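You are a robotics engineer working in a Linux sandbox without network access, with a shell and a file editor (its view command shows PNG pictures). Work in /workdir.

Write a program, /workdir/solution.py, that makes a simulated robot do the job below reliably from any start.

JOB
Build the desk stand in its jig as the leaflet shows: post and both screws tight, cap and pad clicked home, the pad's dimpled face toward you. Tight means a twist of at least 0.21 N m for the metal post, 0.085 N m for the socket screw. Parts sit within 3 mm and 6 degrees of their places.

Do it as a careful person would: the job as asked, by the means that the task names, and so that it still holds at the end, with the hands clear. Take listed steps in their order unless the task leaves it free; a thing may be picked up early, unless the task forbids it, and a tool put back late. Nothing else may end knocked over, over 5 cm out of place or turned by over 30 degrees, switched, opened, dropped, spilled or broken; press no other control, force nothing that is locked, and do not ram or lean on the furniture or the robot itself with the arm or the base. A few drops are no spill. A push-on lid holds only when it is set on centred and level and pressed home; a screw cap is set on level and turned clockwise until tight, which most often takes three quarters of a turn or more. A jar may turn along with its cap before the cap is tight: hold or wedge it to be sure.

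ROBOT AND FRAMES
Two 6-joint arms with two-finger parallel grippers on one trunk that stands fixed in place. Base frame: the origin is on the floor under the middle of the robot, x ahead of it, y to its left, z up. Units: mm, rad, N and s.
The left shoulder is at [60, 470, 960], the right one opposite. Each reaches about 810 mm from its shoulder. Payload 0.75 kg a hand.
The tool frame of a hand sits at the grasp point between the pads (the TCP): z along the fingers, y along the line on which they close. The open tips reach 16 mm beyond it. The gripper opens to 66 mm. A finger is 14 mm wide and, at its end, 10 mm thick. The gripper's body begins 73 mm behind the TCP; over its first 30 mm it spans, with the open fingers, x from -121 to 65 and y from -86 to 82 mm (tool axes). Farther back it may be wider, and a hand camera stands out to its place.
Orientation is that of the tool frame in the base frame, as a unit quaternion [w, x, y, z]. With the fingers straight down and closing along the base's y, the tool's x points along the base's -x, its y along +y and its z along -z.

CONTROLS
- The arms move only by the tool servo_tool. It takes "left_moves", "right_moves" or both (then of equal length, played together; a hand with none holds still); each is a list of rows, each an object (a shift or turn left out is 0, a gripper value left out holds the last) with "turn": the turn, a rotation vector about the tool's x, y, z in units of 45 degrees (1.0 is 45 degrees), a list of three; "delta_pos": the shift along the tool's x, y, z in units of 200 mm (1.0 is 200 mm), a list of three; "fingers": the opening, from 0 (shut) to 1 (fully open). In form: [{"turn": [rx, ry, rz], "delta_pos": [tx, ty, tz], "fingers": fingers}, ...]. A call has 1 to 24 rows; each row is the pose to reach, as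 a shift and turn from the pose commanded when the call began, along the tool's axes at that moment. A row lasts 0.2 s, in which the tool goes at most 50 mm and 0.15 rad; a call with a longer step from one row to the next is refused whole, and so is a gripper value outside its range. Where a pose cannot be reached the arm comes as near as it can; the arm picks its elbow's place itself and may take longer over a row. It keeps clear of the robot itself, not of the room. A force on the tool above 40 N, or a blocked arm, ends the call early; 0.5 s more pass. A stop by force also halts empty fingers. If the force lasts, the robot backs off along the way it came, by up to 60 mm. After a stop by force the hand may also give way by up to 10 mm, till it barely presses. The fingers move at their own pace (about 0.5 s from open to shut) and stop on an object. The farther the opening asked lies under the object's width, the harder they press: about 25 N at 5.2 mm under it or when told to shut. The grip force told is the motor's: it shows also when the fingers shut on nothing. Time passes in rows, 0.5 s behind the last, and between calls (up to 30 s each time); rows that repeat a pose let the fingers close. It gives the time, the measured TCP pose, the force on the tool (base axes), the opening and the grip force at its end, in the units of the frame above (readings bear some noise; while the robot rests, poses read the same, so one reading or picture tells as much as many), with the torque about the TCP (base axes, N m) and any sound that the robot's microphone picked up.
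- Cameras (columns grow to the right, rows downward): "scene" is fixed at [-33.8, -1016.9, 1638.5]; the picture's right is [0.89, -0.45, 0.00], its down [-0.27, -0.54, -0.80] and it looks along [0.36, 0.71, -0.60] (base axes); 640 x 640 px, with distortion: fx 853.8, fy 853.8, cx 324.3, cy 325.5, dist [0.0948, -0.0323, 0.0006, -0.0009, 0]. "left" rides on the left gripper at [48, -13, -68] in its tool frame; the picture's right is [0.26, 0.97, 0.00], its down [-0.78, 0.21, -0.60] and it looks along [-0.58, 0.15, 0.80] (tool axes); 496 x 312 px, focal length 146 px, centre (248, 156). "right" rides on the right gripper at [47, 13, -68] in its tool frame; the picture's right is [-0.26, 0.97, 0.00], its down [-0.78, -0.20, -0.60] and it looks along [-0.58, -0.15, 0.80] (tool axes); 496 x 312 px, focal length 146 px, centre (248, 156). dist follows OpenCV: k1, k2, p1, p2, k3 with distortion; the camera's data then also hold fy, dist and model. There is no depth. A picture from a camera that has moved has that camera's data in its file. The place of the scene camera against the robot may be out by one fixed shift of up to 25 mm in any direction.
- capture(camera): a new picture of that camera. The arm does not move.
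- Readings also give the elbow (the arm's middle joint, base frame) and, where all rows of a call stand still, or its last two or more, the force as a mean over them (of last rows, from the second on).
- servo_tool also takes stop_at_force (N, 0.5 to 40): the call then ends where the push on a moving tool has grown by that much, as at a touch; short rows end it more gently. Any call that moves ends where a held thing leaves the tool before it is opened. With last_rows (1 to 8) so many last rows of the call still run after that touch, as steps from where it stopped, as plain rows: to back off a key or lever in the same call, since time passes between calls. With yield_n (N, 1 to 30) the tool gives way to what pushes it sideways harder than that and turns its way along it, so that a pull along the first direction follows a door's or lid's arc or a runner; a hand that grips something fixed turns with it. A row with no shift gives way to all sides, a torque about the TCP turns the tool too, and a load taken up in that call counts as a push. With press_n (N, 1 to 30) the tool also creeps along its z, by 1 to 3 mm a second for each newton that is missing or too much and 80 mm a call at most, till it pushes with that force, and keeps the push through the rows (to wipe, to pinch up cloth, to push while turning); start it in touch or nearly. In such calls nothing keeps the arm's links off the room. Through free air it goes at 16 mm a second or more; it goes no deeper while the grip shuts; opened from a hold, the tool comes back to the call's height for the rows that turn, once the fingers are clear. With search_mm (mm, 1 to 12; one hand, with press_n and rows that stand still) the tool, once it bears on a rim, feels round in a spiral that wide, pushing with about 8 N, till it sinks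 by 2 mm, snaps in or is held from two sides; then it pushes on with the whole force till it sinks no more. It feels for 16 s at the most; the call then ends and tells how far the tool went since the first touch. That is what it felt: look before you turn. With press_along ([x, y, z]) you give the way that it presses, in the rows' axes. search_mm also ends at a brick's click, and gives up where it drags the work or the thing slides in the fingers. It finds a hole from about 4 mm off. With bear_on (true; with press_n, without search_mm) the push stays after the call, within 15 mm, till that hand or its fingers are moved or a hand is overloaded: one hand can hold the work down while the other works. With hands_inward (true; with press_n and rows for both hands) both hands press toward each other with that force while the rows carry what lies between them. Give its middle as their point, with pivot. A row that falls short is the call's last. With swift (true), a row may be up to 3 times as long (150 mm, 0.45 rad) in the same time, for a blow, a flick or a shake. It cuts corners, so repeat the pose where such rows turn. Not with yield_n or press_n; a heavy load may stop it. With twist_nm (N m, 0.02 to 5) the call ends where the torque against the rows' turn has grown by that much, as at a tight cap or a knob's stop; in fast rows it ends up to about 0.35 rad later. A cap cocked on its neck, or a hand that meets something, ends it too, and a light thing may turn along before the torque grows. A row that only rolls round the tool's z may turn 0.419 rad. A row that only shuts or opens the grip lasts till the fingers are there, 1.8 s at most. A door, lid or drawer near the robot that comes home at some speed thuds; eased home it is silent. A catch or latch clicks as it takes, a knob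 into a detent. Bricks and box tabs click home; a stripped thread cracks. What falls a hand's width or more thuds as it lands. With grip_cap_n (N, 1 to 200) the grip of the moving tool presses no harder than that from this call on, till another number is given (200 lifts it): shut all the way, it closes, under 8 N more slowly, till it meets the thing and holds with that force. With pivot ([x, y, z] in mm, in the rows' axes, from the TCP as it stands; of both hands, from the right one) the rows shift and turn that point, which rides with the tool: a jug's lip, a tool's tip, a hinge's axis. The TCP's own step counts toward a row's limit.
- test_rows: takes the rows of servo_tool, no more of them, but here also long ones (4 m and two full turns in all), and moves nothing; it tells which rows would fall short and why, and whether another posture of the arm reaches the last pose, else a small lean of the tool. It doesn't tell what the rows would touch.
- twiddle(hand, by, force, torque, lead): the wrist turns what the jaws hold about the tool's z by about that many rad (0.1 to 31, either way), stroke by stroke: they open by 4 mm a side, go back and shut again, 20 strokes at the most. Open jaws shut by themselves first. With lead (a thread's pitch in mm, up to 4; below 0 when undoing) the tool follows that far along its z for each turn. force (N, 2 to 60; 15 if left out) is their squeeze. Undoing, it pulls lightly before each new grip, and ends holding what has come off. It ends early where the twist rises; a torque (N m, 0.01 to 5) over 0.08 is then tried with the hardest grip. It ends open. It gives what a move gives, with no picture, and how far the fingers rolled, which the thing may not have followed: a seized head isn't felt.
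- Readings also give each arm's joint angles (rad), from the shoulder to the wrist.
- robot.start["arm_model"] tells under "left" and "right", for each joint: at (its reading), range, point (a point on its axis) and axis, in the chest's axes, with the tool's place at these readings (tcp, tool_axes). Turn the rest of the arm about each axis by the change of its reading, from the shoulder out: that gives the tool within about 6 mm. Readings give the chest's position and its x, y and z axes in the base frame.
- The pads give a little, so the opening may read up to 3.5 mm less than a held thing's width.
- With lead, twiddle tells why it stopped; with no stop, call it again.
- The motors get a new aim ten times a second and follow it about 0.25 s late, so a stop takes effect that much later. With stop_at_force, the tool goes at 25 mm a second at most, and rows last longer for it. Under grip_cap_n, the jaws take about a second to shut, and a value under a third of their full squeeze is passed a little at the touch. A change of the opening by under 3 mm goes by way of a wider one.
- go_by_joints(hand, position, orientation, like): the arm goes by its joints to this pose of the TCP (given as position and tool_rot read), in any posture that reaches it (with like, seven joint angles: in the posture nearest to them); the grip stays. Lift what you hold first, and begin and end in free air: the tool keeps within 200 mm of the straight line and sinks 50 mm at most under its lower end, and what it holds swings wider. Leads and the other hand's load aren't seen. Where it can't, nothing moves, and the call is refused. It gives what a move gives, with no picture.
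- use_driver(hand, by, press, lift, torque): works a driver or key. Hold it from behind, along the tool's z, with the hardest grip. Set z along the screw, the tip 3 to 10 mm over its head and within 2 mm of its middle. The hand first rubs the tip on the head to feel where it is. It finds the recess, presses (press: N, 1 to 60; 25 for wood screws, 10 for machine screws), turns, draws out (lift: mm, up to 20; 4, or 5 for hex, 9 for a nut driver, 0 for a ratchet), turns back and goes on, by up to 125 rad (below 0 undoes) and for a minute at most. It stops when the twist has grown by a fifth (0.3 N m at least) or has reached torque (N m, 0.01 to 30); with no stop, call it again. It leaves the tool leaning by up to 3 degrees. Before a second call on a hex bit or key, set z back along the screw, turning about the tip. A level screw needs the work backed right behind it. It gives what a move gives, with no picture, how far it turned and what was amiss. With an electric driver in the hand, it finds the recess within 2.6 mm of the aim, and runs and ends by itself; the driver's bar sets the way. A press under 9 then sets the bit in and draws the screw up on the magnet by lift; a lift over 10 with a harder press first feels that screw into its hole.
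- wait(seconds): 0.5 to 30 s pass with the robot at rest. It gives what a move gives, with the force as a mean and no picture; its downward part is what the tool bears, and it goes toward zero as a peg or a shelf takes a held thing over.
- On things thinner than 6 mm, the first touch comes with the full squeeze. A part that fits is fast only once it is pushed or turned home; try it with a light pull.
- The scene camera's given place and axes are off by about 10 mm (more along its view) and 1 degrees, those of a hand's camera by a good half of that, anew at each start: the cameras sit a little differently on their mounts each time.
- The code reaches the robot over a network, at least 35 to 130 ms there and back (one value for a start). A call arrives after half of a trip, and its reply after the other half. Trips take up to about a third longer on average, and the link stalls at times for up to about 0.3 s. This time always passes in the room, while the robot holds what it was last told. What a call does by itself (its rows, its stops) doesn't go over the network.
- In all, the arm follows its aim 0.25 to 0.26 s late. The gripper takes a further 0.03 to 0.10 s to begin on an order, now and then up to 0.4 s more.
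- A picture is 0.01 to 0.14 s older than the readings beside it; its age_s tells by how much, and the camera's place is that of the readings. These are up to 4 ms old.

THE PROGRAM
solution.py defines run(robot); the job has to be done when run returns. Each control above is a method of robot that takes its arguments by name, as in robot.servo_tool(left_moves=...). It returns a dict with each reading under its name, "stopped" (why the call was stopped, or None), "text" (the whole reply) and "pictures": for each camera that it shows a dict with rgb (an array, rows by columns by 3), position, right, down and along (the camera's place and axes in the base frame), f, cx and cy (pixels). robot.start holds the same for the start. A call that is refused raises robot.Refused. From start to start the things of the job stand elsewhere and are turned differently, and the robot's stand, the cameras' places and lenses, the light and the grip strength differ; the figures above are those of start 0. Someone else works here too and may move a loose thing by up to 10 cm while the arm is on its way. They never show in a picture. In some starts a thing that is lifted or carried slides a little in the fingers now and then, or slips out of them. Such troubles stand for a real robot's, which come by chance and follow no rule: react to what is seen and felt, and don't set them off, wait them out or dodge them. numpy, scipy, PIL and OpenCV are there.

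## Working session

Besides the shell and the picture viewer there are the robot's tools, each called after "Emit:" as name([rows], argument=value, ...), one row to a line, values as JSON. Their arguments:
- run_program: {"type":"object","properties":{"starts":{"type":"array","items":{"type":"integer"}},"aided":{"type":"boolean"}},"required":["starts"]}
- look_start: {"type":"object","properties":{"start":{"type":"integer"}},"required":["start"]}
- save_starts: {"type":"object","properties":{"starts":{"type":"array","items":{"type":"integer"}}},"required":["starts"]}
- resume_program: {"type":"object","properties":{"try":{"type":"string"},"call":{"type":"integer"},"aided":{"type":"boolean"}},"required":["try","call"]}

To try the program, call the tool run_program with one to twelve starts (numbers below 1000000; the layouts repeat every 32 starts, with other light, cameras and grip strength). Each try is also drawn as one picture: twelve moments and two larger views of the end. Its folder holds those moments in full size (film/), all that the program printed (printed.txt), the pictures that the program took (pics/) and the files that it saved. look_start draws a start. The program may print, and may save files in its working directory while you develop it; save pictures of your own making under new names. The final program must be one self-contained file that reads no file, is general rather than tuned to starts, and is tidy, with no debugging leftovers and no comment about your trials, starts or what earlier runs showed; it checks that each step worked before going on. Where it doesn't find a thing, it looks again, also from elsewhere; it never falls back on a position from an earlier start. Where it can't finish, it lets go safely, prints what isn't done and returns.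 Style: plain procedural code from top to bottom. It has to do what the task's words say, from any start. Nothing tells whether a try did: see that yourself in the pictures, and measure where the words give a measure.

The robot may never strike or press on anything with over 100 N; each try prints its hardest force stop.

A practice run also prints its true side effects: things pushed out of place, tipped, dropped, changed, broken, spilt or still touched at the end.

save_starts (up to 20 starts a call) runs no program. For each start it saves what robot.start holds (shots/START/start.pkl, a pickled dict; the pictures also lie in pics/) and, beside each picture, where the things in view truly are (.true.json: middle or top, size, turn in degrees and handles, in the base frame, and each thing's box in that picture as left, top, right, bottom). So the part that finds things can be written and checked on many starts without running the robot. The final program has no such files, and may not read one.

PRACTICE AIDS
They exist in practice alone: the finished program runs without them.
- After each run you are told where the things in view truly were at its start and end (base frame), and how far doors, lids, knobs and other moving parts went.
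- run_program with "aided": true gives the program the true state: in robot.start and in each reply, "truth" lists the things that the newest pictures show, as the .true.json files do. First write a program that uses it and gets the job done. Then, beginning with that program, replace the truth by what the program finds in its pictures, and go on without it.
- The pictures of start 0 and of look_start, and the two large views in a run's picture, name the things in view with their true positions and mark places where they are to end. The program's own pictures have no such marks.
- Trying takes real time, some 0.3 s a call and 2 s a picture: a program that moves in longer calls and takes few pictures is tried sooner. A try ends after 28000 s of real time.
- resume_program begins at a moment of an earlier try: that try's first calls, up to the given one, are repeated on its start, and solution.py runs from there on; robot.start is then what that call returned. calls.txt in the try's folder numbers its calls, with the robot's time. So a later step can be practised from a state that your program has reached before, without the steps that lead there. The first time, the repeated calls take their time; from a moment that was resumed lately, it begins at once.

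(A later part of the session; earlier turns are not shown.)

View /workdir/v/a.png

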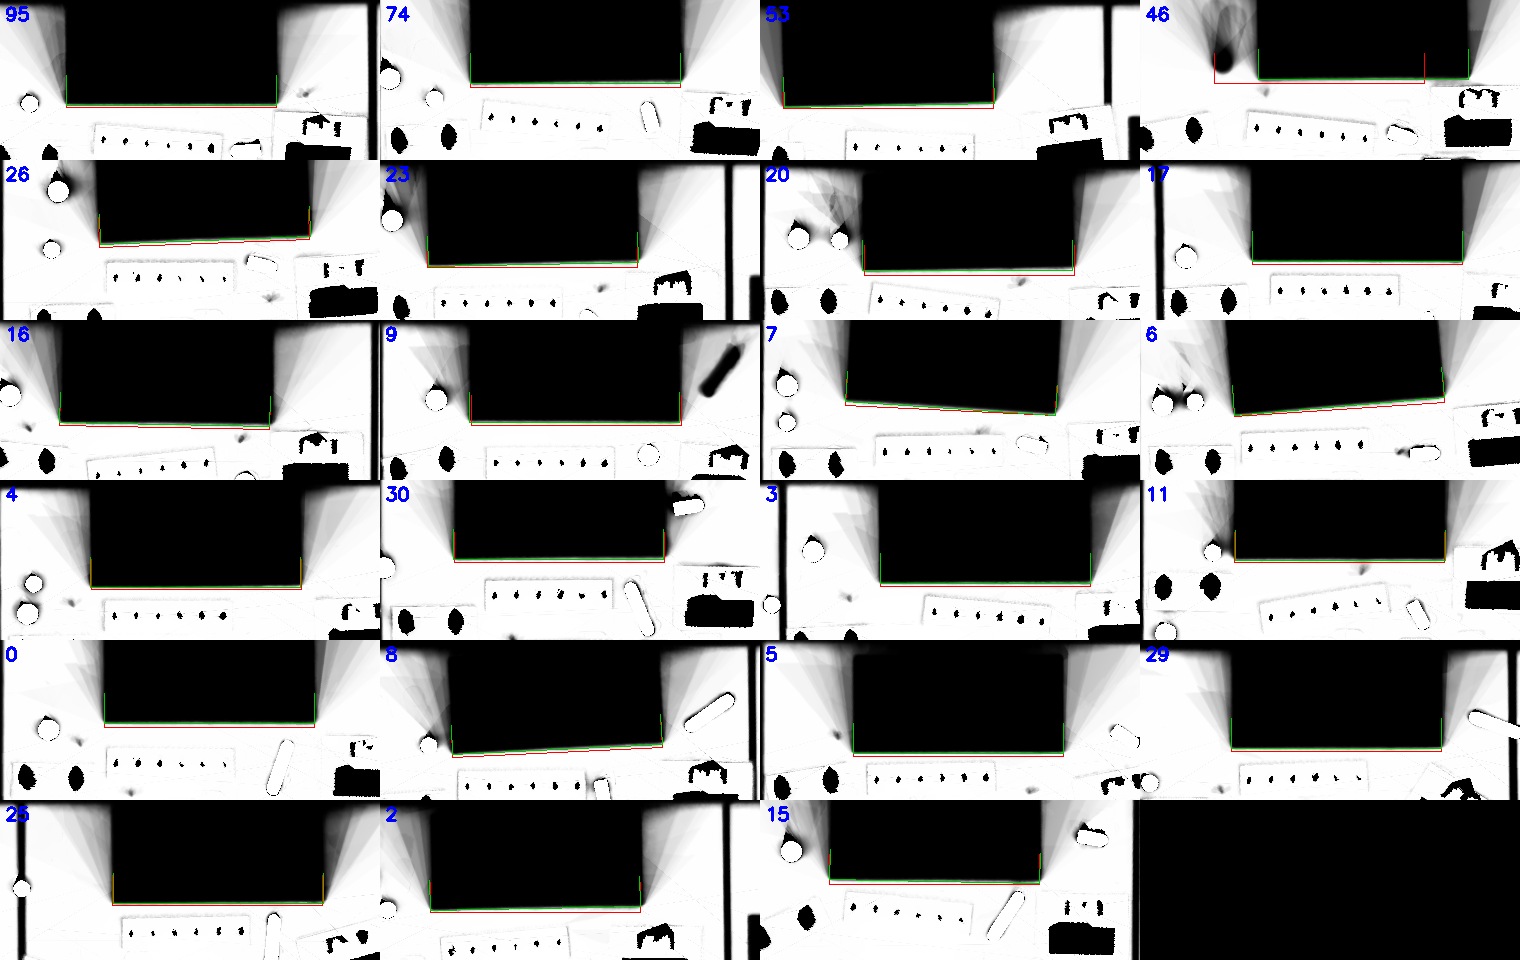

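```bash
cd /workdir/src; wc -l p*.py; cat p1_geometry*.py
```

```text
   321 p1_geometry.py
   173 p2_filter.py
   307 p3_sight.py
   263 p4_motion.py
   350 p5_finding.py
   764 p6_handling.py
   147 p7_job.py
  2325 total
"""Builds the desk stand of the leaflet in its jig.

The hand cameras are matched against edge models of the parts. One Kalman filter holds the
errors of both arms and the pose of every thing, so a held part and its seat are always
known against each other. Lengths are in mm, angles in rad, poses are 4 x 4 matrices.
"""
import functools
import itertools

import cv2
import numpy as np
from scipy.spatial.transform import Rotation

# ---------------------------------------------------------------- poses

DEG = np.pi / 180
UP = np.array([0., 0., 1.])
DOWN = np.diag([-1., 1., -1.])
FREE = 1e4


def frame(R=np.eye(3), p=(0, 0, 0)):
    T = np.eye(4)
    T[:3, :3], T[:3, 3] = R, p
    return T


def rot_y(a):
    c, s = np.cos(a), np.sin(a)
    return np.array([[c, 0, s], [0, 1, 0], [-s, 0, c]])


def rot_z(a):
    c, s = np.cos(a), np.sin(a)
    return np.array([[c, -s, 0], [s, c, 0], [0, 0, 1]])


def at(x=0., y=0., z=0., yaw=0.):
    return frame(rot_z(yaw), (x, y, z))


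def yaw_of(T):
    return np.arctan2(T[1, 0], T[0, 0])


def wrap(a):
    return (a + np.pi) % (2 * np.pi) - np.pi


def invert(T):
    return frame(T[:3, :3].T, -T[:3, 3] @ T[:3, :3])


def apply(T, points):
    return points @ T[:3, :3].T + T[:3, 3]


def from_twist(d):
    return frame(Rotation.from_rotvec(d[3:]).as_matrix(), d[:3])


def to_twist(T):
    return np.r_[T[:3, 3], Rotation.from_matrix(T[:3, :3]).as_rotvec()]


def adjoint(T):
    A = np.zeros((6, 6))
    A[:3, :3] = A[3:, 3:] = T[:3, :3]
    A[:3, 3:] = np.cross(T[:3, 3], T[:3, :3].T).T
    return A


def spread(side, height, lean, turn):
    """Standard deviations of a pose: mm sideways, mm upward, degrees of lean and of turn."""
    return np.array([side, side, height, lean * DEG, lean * DEG, turn * DEG])


# ---------------------------------------------------------------- the robot

HANDS = ('left', 'right')
OTHER = {'left': 'right', 'right': 'left'}
SIDE = {'left': -1, 'right': 1}
SHOULDER = {'left': np.array([60., 470., 960.]), 'right': np.array([60., -470., 960.])}
UPPER_ARM, FOREARM, WRIST = np.array([59.55, 0., 299.95]), 300., 199.8
JOINT_LOW = np.array([-2.9, -1.7, 0.3, -2.9, 0.15, -2.9])
JOINT_HIGH = np.array([2.9, 1.17, 3.0, 2.9, 2.1, 2.9])
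OPENING = 66.
MOUNT = {hand: frame(Rotation.from_matrix([[-.2560 * s, -.7750, -.5778], [.9667, -.2053 * s, -.1530 * s],
                                           [0, -.5977, .8017]]).as_matrix(), (48, 12.9 * s, -67.6))
         for hand, s in SIDE.items()}
# A finger in tool axes, y counted outward from its gripping face: the hulls of its two halves, its clear edges.
FINGER_BLADE = np.array([[7.3, .2, 16.8], [.4, .1, 16.6], [-2.4, .7, 11.6], [9.7, 3.4, 13.9], [18.2, 21.2, -27.4],
                         [-23, 6.3, -46.4], [22, 7.4, -55], [-26, 7, -64], [22, 7, -62]])
FINGER_ROOT = np.array([[18.2, 21.2, -27.4], [20, 31, -36], [22, 41, -48], [22, 45, -60], [22, 7.4, -55], [0, 9, -62]])
FINGER_EDGES = np.array([[[7.3, .25, 16.77], [.43, .15, 16.55], [3, 1, 8]],
                         [[-2.37, .68, 11.63], [-22.96, 6.29, -46.42], [0, 2, 0]],
                         [[9.67, 3.39, 13.85], [18.15, 21.2, -27.43], [10, 4, -15]],
                         [[5.63, 3.61, -13.82], [10.53, 6.2, -39.86], [14, 5, -25]],
                         [[21.98, 7.41, -55.19], [.26, 9.52, -54.76], [10, 8, -62]],
                         [[13.7, 6.67, -45.32], [20.88, 7.58, -53.01], [22, 6, -42]]])


def chain(hand, q):
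    """The tool's pose at joint angles q, each joint's axis and a point on it, and the links' directions."""
    s, shoulder = SIDE[hand], SHOULDER[hand]
    R1 = rot_z(s * q[0]) @ rot_y(q[1])
    R3 = R1 @ rot_y(q[2]) @ rot_z(s * q[3])
    R5 = R3 @ rot_y(q[4]) @ rot_z(s * q[5])
    elbow = shoulder + R1 @ UPPER_ARM
    wrist = elbow + FOREARM * R3[:, 2]
    axes = np.array([s * UP, R1[:, 1], R1[:, 1], s * R3[:, 2], R3[:, 1], s * R5[:, 2]])
    points = np.array([shoulder, shoulder, elbow, wrist, wrist, wrist])
    links = np.array([(elbow - shoulder) / FOREARM, R3[:, 2], R5[:, 2], R5[:, 0]])
    return frame(R5, wrist + WRIST * R5[:, 2]), axes, points, links


def joints_for(hand, T):
    s, R = SIDE[hand], T[:3, :3]
    w = T[:3, 3] - WRIST * R[:, 2] - SHOULDER[hand]
    upper, crook = np.linalg.norm(UPPER_ARM), np.arctan2(UPPER_ARM[0], UPPER_ARM[2])
    bend = np.arccos(np.clip((w @ w - upper ** 2 - FOREARM ** 2) / (2 * upper * FOREARM), -1, 1))
    waist = np.arctan2(w[1], w[0])
    lean = np.arctan2(np.hypot(w[0], w[1]), w[2]) - np.arctan2(FOREARM * np.sin(bend), upper + FOREARM * np.cos(bend))
    M = (rot_z(waist) @ rot_y(lean + bend)).T @ R
    return np.array([s * waist, lean - crook, bend + crook, s * np.arctan2(M[1, 2], M[0, 2]),
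                     np.arccos(np.clip(M[2, 2], -1, 1)), s * np.arctan2(M[2, 1], -M[2, 0])])


def stretch(hand, T):
    return np.linalg.norm(T[:3, 3] - WRIST * T[:3, 2] - SHOULDER[hand])


# ---------------------------------------------------------------- the things

TABLE = 750.
DISC, BLOCK = 0, 1


def disc(x, y, z0, z1, radius, hole=0., rims=2):
    """A round solid. Both of its rims show as edges, or the upper one, or none."""
    return DISC, x, y, z0, z1, radius, hole, 0., rims


def block(x, y, z0, z1, length, width, yaw=0., rims=2):
    return BLOCK, x, y, z0, z1, length / 2, width / 2, yaw * DEG, rims


def tower(x, length, top):
    return [block(x, 0, 8, top, length, 33.6)] + [block(x, y, top, top + 5.5, length, 4.5) for y in (-14.55, 14.55)]


BOARD_POSTS = -107.5 + 43 * np.arange(6)
SHAPES = {
    'jig': [block(68, 0, 0, 8, 263, 122)] + tower(136.5, 28, 142) + tower(175.5, 20, 158.5)
    + [block(48.6 * np.cos(a * DEG), 48.6 * np.sin(a * DEG), 8, 12, 5.5, 24, a) for a in (45, 135, 225, 315)]
    + [block(x, -52.3, 8, 13, 6, 11) for x in (-9.4, 9.4)] + [block(0, -61, 8, 12, 30, 6, rims=0)]
    + [disc(x, y, 8, 12, 5.5, rims=0) for x in (-54, 190) for y in (-52, 52)],
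    'tray': [block(0, 0, 0, 6, 165, 70, rims=1)] + [s for x in (-47.5, 47.5) for s in (disc(x, 0, 6, 16, 13), disc(x, 0, 16, 21, 6.5))],
    'board': [block(0, -1, 0, 6, 250, 60, rims=1)] + [disc(x, 0, 6, 16, 7.5) for x in BOARD_POSTS[:4]]
    + [disc(x, 0, 16, 21, 5.3) for x in BOARD_POSTS[:2]] + [disc(x, 0, 6, 17, 8.2, 3.7) for x in BOARD_POSTS[4:]],
    'rack': [block(0, -35, 0, 6, 180, 125, rims=1), block(-4, -65, 6, 23, 132, 54, rims=0)]
    + [block(x, 0, 6, 48, 12, 30, rims=0) for x in (-33, 33)],
    'foot': [disc(0, 0, 0, 3.5, 45), block(0, -50, 0, 3.5, 12, 14), disc(0, 0, 3.5, 34.5, 7.8), disc(0, 0, 34.5, 52, 3.6)],
    'weight': [disc(0, 0, 0, 6, 28, 8.3)],
    'dome': [disc(0, 0, 0, 4, 45), disc(0, 0, 4, 14, 38, rims=0), disc(0, 0, 14, 24, 26, rims=0),
             disc(0, 0, 24, 33, 19.5, 7.9)],
    'post': [disc(0, 0, 0, 81, 16), disc(0, 0, 81, 111, 10.6)],
    'sleeve': [disc(0, 0, 0, 80, 20, 17.2)],
    'collar': [disc(0, 0, 0, 19, 21, 11.9), block(30, 0, 0, 12, 30, 17.4), disc(50, 0, 0, 12, 12), disc(50, 0, 12, 30.5, 5.1, 3.2)],
    'cap': [disc(0, 0, 0, 11, 19.6), disc(0, 0, 11, 15, 12, rims=0)],
    'nylon': [disc(0, 0, 0, 2, 12, 5.8)],
    'arm': [disc(0, 0, 0, 13.3, 12, 6), block(40, 0, 0, 13.3, 66, 17.5), block(80.3, 0, 0, 13.3, 17.4, 24), disc(89, 0, 0, 13.3, 12),
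            disc(89, 0, 13.3, 32, 5.1, 3.2)],
    'cup': [disc(0, 0, 0, 5.4, 11, 3.2)],
    'screw': [disc(0, 0, 0, 12, 3), disc(0, 0, 12, 18, 4.8, 2.7)],
    'holder': [disc(0, 0, 0, 13.3, 12, 6), block(15, 0, 0, 13.3, 14, 17.5), block(34, 0, 0, 3, 24, 24), block(34, 0, 3, 32, 24, 17.5)],
    'pad': [block(0, 0, 19, 123, 86, 8), block(0, 0, 0, 19, 12, 4)],
}
# For keeping clear of them, the thin washers count as thick, and what overhangs reaches down to the table.
OBSTACLES = dict(SHAPES, nylon=[disc(0, 0, -10, 6, 12)], cup=[disc(0, 0, -10, 6, 11)],
                 **{kind: [solid[:3] + (-160,) + solid[4:] for solid in SHAPES[kind]] for kind in ('collar', 'arm', 'holder')})
# The leaflet and the wall behind it, from the leaflet's lower edge; the shear that sets the leaning leaflet upright.
LEAFLET, WALL = [block(0, 100, -5, 270, 422, 200)], [block(0, 245, -5, 600, 1600, 100)]
UPRIGHT = np.array([[1, 0, 0], [0, .88, 0], [0, -.47, 1]])
PLATFORM = [block(0, 0, 0, 880, 344, 2000)]
FORKS = {'arm': np.array([136.5, 0, 141.5]), 'holder': np.array([175.5, 0, 157.5])}
FIXTURES = ('jig', 'tray', 'board', 'rack')
SCREWS, CLICKED = ('screw1', 'screw2'), ('cap', 'pad')
ROUND = ('weight', 'dome', 'post', 'sleeve', 'cap', 'nylon', 'cup', 'screw')
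SMALL, STURDY = ('nylon', 'cup', 'screw'), ('foot', 'weight', 'dome', 'post', 'sleeve', 'collar', 'cap')
ASKEW = 5 * DEG
# How the parts lie that can fall over, with their middle over the origin.
LYING = {'post': frame(rot_y(90 * DEG), (-55.5, 0, 16)), 'sleeve': frame(rot_y(90 * DEG), (-40, 0, 20)),
         'screw': frame(rot_y(78 * DEG), (-8.8, 0, 2.5))}


def kind_of(name):
    return name.rstrip('12')


def is_lying(T):
    return bool(T[2, 2] < .7)


def edge_points(solids, eye, step):
    """Points and directions along the edges that the solids show to an eye."""
    points, ways, owners = [], [], []

    def line(a, b, owner):
        a, b = np.array(a, float), np.array(b, float)
        length = np.linalg.norm(b - a)
        n = int(length / step + .5)
        if n:
            points.append(a + np.outer((np.arange(n) + .5) / n, b - a))
            ways.append(np.tile((b - a) / length, (n, 1)))
            owners.append(np.full(n, owner))

    for owner, (form, x, y, z0, z1, a, b, yaw, rims) in enumerate(solids):
        levels = (z1, z0)[:rims]
        if rims and form == DISC:
            for r in (a, b) if b else (a,):
                t = np.linspace(0, 2 * np.pi, max(12, int(2 * np.pi * r / step)), endpoint=False)
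                for z in levels:
                    points.append(np.c_[x + r * np.cos(t), y + r * np.sin(t), np.full(len(t), z)])
                    ways.append(np.c_[-np.sin(t), np.cos(t), 0 * t])
                    owners.append(np.full(len(t), owner))
            away = np.hypot(eye[0] - x, eye[1] - y)
            for s in (-1, 1) if away > 1.05 * a else ():
                t = np.arctan2(eye[1] - y, eye[0] - x) + s * np.arccos(a / away)
                foot = x + a * np.cos(t), y + a * np.sin(t)
                line((*foot, z0), (*foot, z1), owner)
        elif rims:
            corners = np.array([[a, b], [-a, b], [-a, -b], [a, -b]]) @ rot_z(yaw)[:2, :2].T + [x, y]
            for i in range(4):
                line((*corners[i], z0), (*corners[i], z1), owner)
                for z in levels:
                    line((*corners[i], z), (*corners[i - 1], z), owner)
    points, ways, owners = np.vstack(points), np.vstack(ways), np.concatenate(owners)
    tops = np.array([s[4] for s in solids])[owners]
    keep = np.ones(len(points), bool)
    for k, solid in enumerate(solids):
        keep &= (owners == k) | (tops > solid[4] + .3) | (clearance([solid], points) > .05)
    return points[keep], ways[keep]


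def outline_of(solids, step=4.):
    """Points along all rims of the solids."""
    return edge_points([solid[:8] + (2,) for solid in solids], FREE * UP, step)[0]


def clearance(solids, points):
    """How far each point lies outside the solids (below zero: inside)."""
    nearest = np.full(points.shape[:-1], FREE)
    for form, x, y, z0, z1, a, b, yaw, _ in solids:
        p = points[..., :2] - [x, y]
        if form == DISC:
            r = np.hypot(p[..., 0], p[..., 1])
            side = np.maximum(r - a, b - r) if b else r - a
        else:
            side = (abs(p @ rot_z(yaw)[:2, :2]) - [a, b]).max(-1)
        nearest = np.minimum(nearest, np.maximum(side, np.maximum(z0 - points[..., 2], points[..., 2] - z1)))
    return nearest


def hidden(solids, points, eye, grow):
    """Which points the solids, grown a little, hide from an eye."""
    out = np.zeros(len(points), bool)
    sight = eye - points + 1e-9
    for form, x, y, z0, z1, a, b, yaw, _ in solids:
        u, v = (z0 - grow - points[:, 2]) / sight[:, 2], (z1 + grow - points[:, 2]) / sight[:, 2]
        enter, leave = np.maximum(np.minimum(u, v), 0), np.minimum(np.maximum(u, v), 1)
        p, d = points[:, :2] - [x, y], sight[:, :2]
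        if form == DISC:
            dd, pd = (d * d).sum(1), (p * d).sum(1)
            half = np.sqrt(np.maximum(pd * pd - dd * ((p * p).sum(1) - (a + grow) ** 2), 0))
            enter, leave = np.maximum(enter, (-pd - half) / dd), np.minimum(leave, (half - pd) / dd)
            hit = leave > enter
            if b:
                hit &= np.maximum(np.hypot(*(p + d * enter[:, None]).T), np.hypot(*(p + d * leave[:, None]).T)) > b - grow
        else:
            R, size = rot_z(yaw)[:2, :2], np.array([a, b]) + grow
            u, v = (-size - p @ R) / (d @ R), (size - p @ R) / (d @ R)
            hit = np.minimum(leave, np.maximum(u, v).min(1)) > np.maximum(enter, np.minimum(u, v).max(1))
        out |= hit
    return out


def extent(solids):
    """The middle and the radius of a ball round the solids."""
    ends = np.array([[x + sx * reach, y + sy * reach, z] for form, x, y, z0, z1, a, b, _, _ in solids
                     for reach in [np.hypot(a, b) if form == BLOCK else a]
                     for sx, sy in ((1, 0), (-1, 0), (0, 1), (0, -1)) for z in (z0, z1)])
    middle = (ends.min(0) + ends.max(0)) / 2
    return middle, np.linalg.norm(ends - middle, axis=1).max()


BALL = {kind: extent(solids) for kind, solids in SHAPES.items()}
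OUTLINE = {kind: outline_of(solids, max(4., BALL[kind][1] / 12)) for kind, solids in SHAPES.items()}


def middle_of(name, pose):
    return apply(pose, BALL[kind_of(name)][0])


def top_of(name, pose):
    return apply(pose, OUTLINE[kind_of(name)])[:, 2].max()


def levelled(name, pose):
    """The pose nearest to a given one in which a part stands or lies level."""
    if not is_lying(pose) or kind_of(name) not in LYING:
        return at(*pose[:3, 3], yaw_of(pose))
    lie = LYING[kind_of(name)]
    level = at(yaw=np.arctan2(pose[1, 2], pose[0, 2])) @ lie
    return at(*middle_of(name, pose) - middle_of(name, level)) @ level


def lean_of(name, pose):
    return np.arccos(min(1, pose[:3, 2] @ levelled(name, pose)[:3, 2]))
```

```bash
cd /workdir/src; cat p4_motion*.py
```

```text
# ---------------------------------------------------------------- moving

REACH, SHOULDER_STOP = 594., 1.22
LEAN, ROLL = np.eye(6)[[1, 5]]
RUN_UP = np.array([.55, -.6, -.8, 0, 0, 1.2]) * DEG
STIFFNESS = .8
OVER_LOOSE, LOW_CARRY = TABLE + 130, TABLE + 40
PINCH = np.array([3., 0., 10.])
FINGER_POINTS = np.vstack([np.linspace(a, b, 6) for a, b in (
    ((9.5, 0, 16.5), (22, 7, -55)), ((-5, 0, 16.5), (-23, 6, -46)), ((9.5, 10, 16.5), (19, 24, -28)), ((-5, 10, 16.5), (-19, 24, -28)),
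    ((20, 30, -36), (22, 45, -60)), ((-20, 30, -36), (-22, 45, -60)), ((3, 12, 2), (0, 45, -60)))])
# The gripper's rail, its bracket, the hand camera, the mount opposite to it, and the wrist.
BODY_POINTS = np.array([(x, y, z) for xs, ys, zs in (
    ((-34, 0, 34), np.linspace(-86, 86, 9), (-70, -105)), ((-34, 0, 34), (-56, 56), (-124,)), ((50, 65), (-32, 0, 32), (-62, -80, -98)),
    (np.linspace(-121, -50, 5), (-26, 0, 26), (-82, -130)), ((-38, 0, 38), (-30, 0, 30), range(-235, -110, 22)))
    for x in xs for y in ys for z in zs], float)
ARM_MARGINS = np.r_[np.zeros(2 * len(FINGER_POINTS)), np.full(len(BODY_POINTS), 6), np.full(8, 42)]


def order(control, **arguments):
    """Calls the robot. A part that slips out, or an arm that is stopped, ends the step at hand."""
    reply = getattr(state['robot'], control)(**arguments)
    state['sounds'] += reply.get('heard') or ''
    if reply['stopped']:
        state['command'] = dict.fromkeys(HANDS)
    if control != 'go_by_joints' or reply['stopped']:
        take_reply(reply)
        for hand in HANDS:
            name = held_by(hand)
            if name and (gap_of(hand) < things[name]['width'] - 5.5 or 'left the tool' in (reply['stopped'] or '')):
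                lose(name, True)
                raise RuntimeError('the ' + name + ' slipped out')
    if reply['stopped']:
        raise RuntimeError('an arm was stopped')
    return reply


def lose(name, dropped):
    state['lost'][name], state['dropped'] = pose_of(name), name if dropped else None
    del things[name]


def tool_pose(point, heading, tilt=0.):
    """The tool pinching at a point, its camera looking along a heading, its fingers tilted that way."""
    return frame(rot_z(heading) @ rot_y(-tilt) @ DOWN, point) @ frame(p=-PINCH)


def raised(T, height):
    return frame(T[:3, :3], T[:3, 3] + height * UP)


def within_reach(hand, T, reach=REACH):
    """The pose, drawn toward the shoulder at its own height as far as the arm needs."""
    T = T.copy()
    for _ in range(200):
        if stretch(hand, T) <= reach and joints_for(hand, T)[1] < SHOULDER_STOP:
            break
        inward = (SHOULDER[hand] - T[:3, 3] + WRIST * T[:3, 2])[:2]
        T[:2, 3] += 2 * inward / np.linalg.norm(inward)
    return T


def readings_for(hand, T):
    """The joint readings at which the tool truly is at T."""
    q = joints_for(hand, T)
    return q - error_basis(hand, q) @ state['errors'][hand][:-6]


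def leg(hand, start, end, pace):
    """Poses along a straight line, turning as the joints would, a row apart."""
    q0, q1 = joints_for(hand, start), joints_for(hand, end)
    count = int(1 + max(np.linalg.norm(end[:3, 3] - start[:3, 3]) / pace, abs(q1 - q0).max() / .13))
    return [frame(chain(hand, q0 + s * (q1 - q0))[0][:3, :3], start[:3, 3] + s * (end[:3, 3] - start[:3, 3]))
            for s in np.arange(1, count + 1) / count]


def friction(q):
    """A joint rests at its command plus a lag, give or take a band. Gives both; the shoulder's grow with its load."""
    links = chain('left', q)[3]
    shoulder = .58 * np.hypot(*(links[0] + links[1])[:2])
    return np.array([0, .25 + shoulder, .55, 0, 0, 0]) * DEG, np.array([.15, shoulder, .3, .15, .25, .28]) * DEG


def at_ease(hand):
    """The command that leaves every joint where it is, in the middle of its band."""
    return state['joints'][hand] - friction(state['joints'][hand])[0]


def swing(hand, *aims):
    """Commands the joints to aims that are close by, and lets them come to rest."""
    for aim in aims:
        T = within_reach(hand, chain(hand, aim)[0], REACH + 6)
        order('go_by_joints', hand=hand, position=T[:3, 3].tolist(), like=list(state['reply'][hand + '_joint angles']),
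              orientation=np.roll(Rotation.from_matrix(T[:3, :3]).as_quat(), 1).tolist())
        state['command'][hand] = T
    order('wait', seconds=.5)


def steer(hand, aims, gap=None):
    """Commands the joints through a list of aims."""
    if state['command'][hand] is None:
        swing(hand, at_ease(hand))
    poses = [state['command'][hand]]
    for q in aims:
        T = within_reach(hand, chain(hand, q)[0], REACH + 5)
        start, step = poses[-1], to_twist(invert(poses[-1]) @ T)
        turn = .41 if abs(step[:5]).max() < 1e-7 else .147
        count = int(1 + max(np.linalg.norm(step[:3]) / 49, np.linalg.norm(step[3:]) / turn))
        poses += [start @ from_twist(step * (k + 1) / count) for k in range(count)]
    state['command'][hand] = None
    while len(poses) > 1:
        shifts = [to_twist(invert(poses[0]) @ T) for T in poses[1:25]]
        count = next((k + 1 for k, d in enumerate(shifts) if np.linalg.norm(d[3:]) > 2.7), len(shifts))
        rows = [{'delta_pos': (d[:3] / 200).tolist(), 'turn': (d[3:] / (45 * DEG)).tolist()} for d in shifts[:count]]
        if gap is not None:
            rows[0]['fingers'] = gap / OPENING
        if 'out of reach' in order('servo_tool', **{hand + '_moves': rows})['text']:
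            return swing(hand, at_ease(hand))
        del poses[:count]
    state['command'][hand] = poses[0]


def move(hand, *goals, pace=40., gap=None):
    """Takes the tool through true poses along straight lines, easing into the last."""
    poses = [pose_of(hand)]
    for goal in goals:
        poses += leg(hand, poses[-1], goal, pace)
    path = [readings_for(hand, T) for T in poses]
    path[-1:] = [path[-1] + share * (path[-2] - path[-1]) for share in (.35, .1, 0, 0, 0)]
    aims, edge = [], np.zeros(6)
    for before, q in zip(path, path[1:]):
        lag, band = friction(q)
        edge = np.clip(edge + 8 * (q - before), -band, band)
        aims.append(q - lag + edge)
    steer(hand, aims, gap)
    if np.linalg.norm((pose_of(hand) - within_reach(hand, goals[-1], REACH + 5))[:3, 3]) > 18:
        swing(hand, at_ease(hand))
        raise RuntimeError('the ' + hand + ' arm fell short')


def joint_effects(hand, point):
    """How a point that rides on the hand shifts and turns with each joint."""
    _, axes, points, _ = chain(hand, state['joints'][hand])
    return np.c_[np.cross(axes, point - points), axes].T


def miss_of(hand, goal, spot):
    return apply(goal, spot) - apply(pose_of(hand), spot)


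def is_at(hand, goal, spot, side, height):
    miss = miss_of(hand, goal, spot)
    return np.hypot(*miss[:2]) < side and abs(miss[2]) < height and np.trace(goal[:3, :3].T @ pose_of(hand)[:3, :3]) > 2.9993


def settle(hand, goal, spot, side, height, tries, play=0):
    """Brings a spot on the tool to where the goal has it.

    Single joints stick and jump, but the same short run-up of all joints ends alike each time.
    So the run-up is repeated, its aim trimmed by the last miss. It also leaves the same play in the joints.
    """
    J = joint_effects(hand, apply(pose_of(hand), spot))
    away = RUN_UP.copy()
    away[3:5] = np.clip(-np.linalg.lstsq(J[:2, 3:5], J[:2] @ RUN_UP, rcond=.01)[0], -3 * DEG, 3 * DEG)
    for attempt in range(tries):
        if is_at(hand, goal, spot, side, height):
            break
        q = readings_for(hand, at(*state['trim'][hand]) @ goal)
        lag, band = friction(q)
        edge = np.sign(away) * band
        swing(hand, q - lag + away + edge, q - lag - edge)
        state['errors'][hand][6:12] = play
        miss = miss_of(hand, goal, spot)
        state['trim'][hand] = np.clip(state['trim'][hand] + miss * (.85 if abs(miss).max() > 1 else .55), -5, 5)


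def sink(hand, depth):
    """Lowers the shoulder's command by some mm; where the hand is held up, each mm presses with about 0.8 N. Gives the way gone."""
    tip = apply(pose_of(hand), PINCH)
    shoulder = joints_for(hand, state['command'][hand])[1] - depth / joint_effects(hand, tip)[2, 1]
    swing(hand, at_ease(hand) * (1 - LEAN) + shoulder * LEAN)
    return tip[2] - apply(pose_of(hand), PINCH)[2]


def glide(hand, goal):
    """Goes on to a pose a little farther down, where a part that is held fits closely."""
    q = readings_for(hand, at(*state['trim'][hand]) @ goal)
    lag, band = friction(q)
    edge = np.clip(4 * (q - state['joints'][hand]) / DEG, -1, 1)
    swing(hand, q - lag + band * edge, q - lag + band * np.maximum(edge, 2 * LEAN - 1))


def relax(hand):
    steer(hand, [at_ease(hand)])


def set_gap(hand, gap, force=200):
    order('servo_tool', grip_cap_n=force, **{hand + '_moves': [{'fingers': gap / OPENING}] * 2})


def held_by(hand):
    return next((name for name, thing in things.items() if thing['on'] == hand), None)


def arm_points(hand, T, gap):
    """Points on the fingers, the gripper and the forearm."""
    elbow, wrist = chain(hand, joints_for(hand, T))[2][2:4]
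    fingers = [finger_points(FINGER_POINTS, side, gap) for side in (-1, 1)]
    return np.vstack([apply(T, np.vstack(fingers + [BODY_POINTS])), np.linspace(wrist, elbow, 8)])


def room_round(points, but=()):
    """How far points stay from the known things and from the robot's platform."""
    room = clearance(PLATFORM, points)
    if 'leaflet' in state:
        local = apply(invert(state['leaflet']), points)
        near = local[..., 1] > -40
        room[near] = np.minimum(clearance(WALL, local[near]), clearance(LEAFLET, local[near] @ UPRIGHT))
    for name in things:
        if name not in but:
            local, (middle, radius) = apply(invert(pose_of(name)), points), BALL[kind_of(name)]
            near = (np.hypot(local[..., 0] - middle[0], local[..., 1] - middle[1]) < radius + 60) & (local[..., 2] < middle[2] + radius + 60)
            room[near] = np.minimum(room[near], clearance(OBSTACLES[kind_of(name)], local[near]))
    return room


def arm_room(hand, poses, gap, but=()):
    """For each pose, the room that is left between the arm and the things or the table."""
    points = np.array([arm_points(hand, T, gap) for T in poses])
    room = np.minimum(room_round(points, but), points[..., 2] - TABLE + 4)
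    return (room - ARM_MARGINS).min(1)


def joints_allow(hand, T):
    q = joints_for(hand, T)
    return stretch(hand, T) <= REACH and (q > JOINT_LOW).all() and (q < JOINT_HIGH).all()


def travel(hand, goal, gap=None):
    """Goes up, across as low as is clear of everything, and down to the goal. A load is carried low and slowly."""
    start, load = pose_of(hand), held_by(hand)
    hanging = np.array([[0., 0., 17.]])
    if load:
        hanging = np.vstack([hanging, apply(things[load]['pose'], OUTLINE[kind_of(load)])])
    lowest = [apply(T, hanging)[:, 2].min() for T in (start, goal)]
    far = np.linalg.norm(goal[:2, 3] - start[:2, 3]) > 40 or np.trace(goal[:3, :3].T @ start[:3, :3]) < 2.9
    for level in np.arange(min(lowest) if not far else LOW_CARRY if load else OVER_LOOSE, 1100, 15):
        over = [within_reach(hand, raised(T, max(0, level - low)), max(584, stretch(hand, T))) for T, low in zip((start, goal), lowest)]
        path, margin = over[:1] + leg(hand, *over, 20), far * (6 if level >= OVER_LOOSE else 14)
        if (arm_room(hand, path, max(gap or 0, gap_of(hand)), [load]).min() > margin
                and room_round(np.array([apply(T, hanging) for T in path]), [load]).min() > margin + 7):
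            break
    if gap and gap > gap_of(hand) + 3 and arm_room(hand, [start], gap)[0] < 5:
        move(hand, over[0])
    move(hand, over[0], *over, over[1], goal, pace=25 if load else 40, gap=gap)


def park(hand):
    place = tool_pose((270, -SIDE[hand] * 470, 1040), 0)
    if np.linalg.norm(pose_of(hand)[:3, 3] - place[:3, 3]) > 60:
        travel(hand, place)
```

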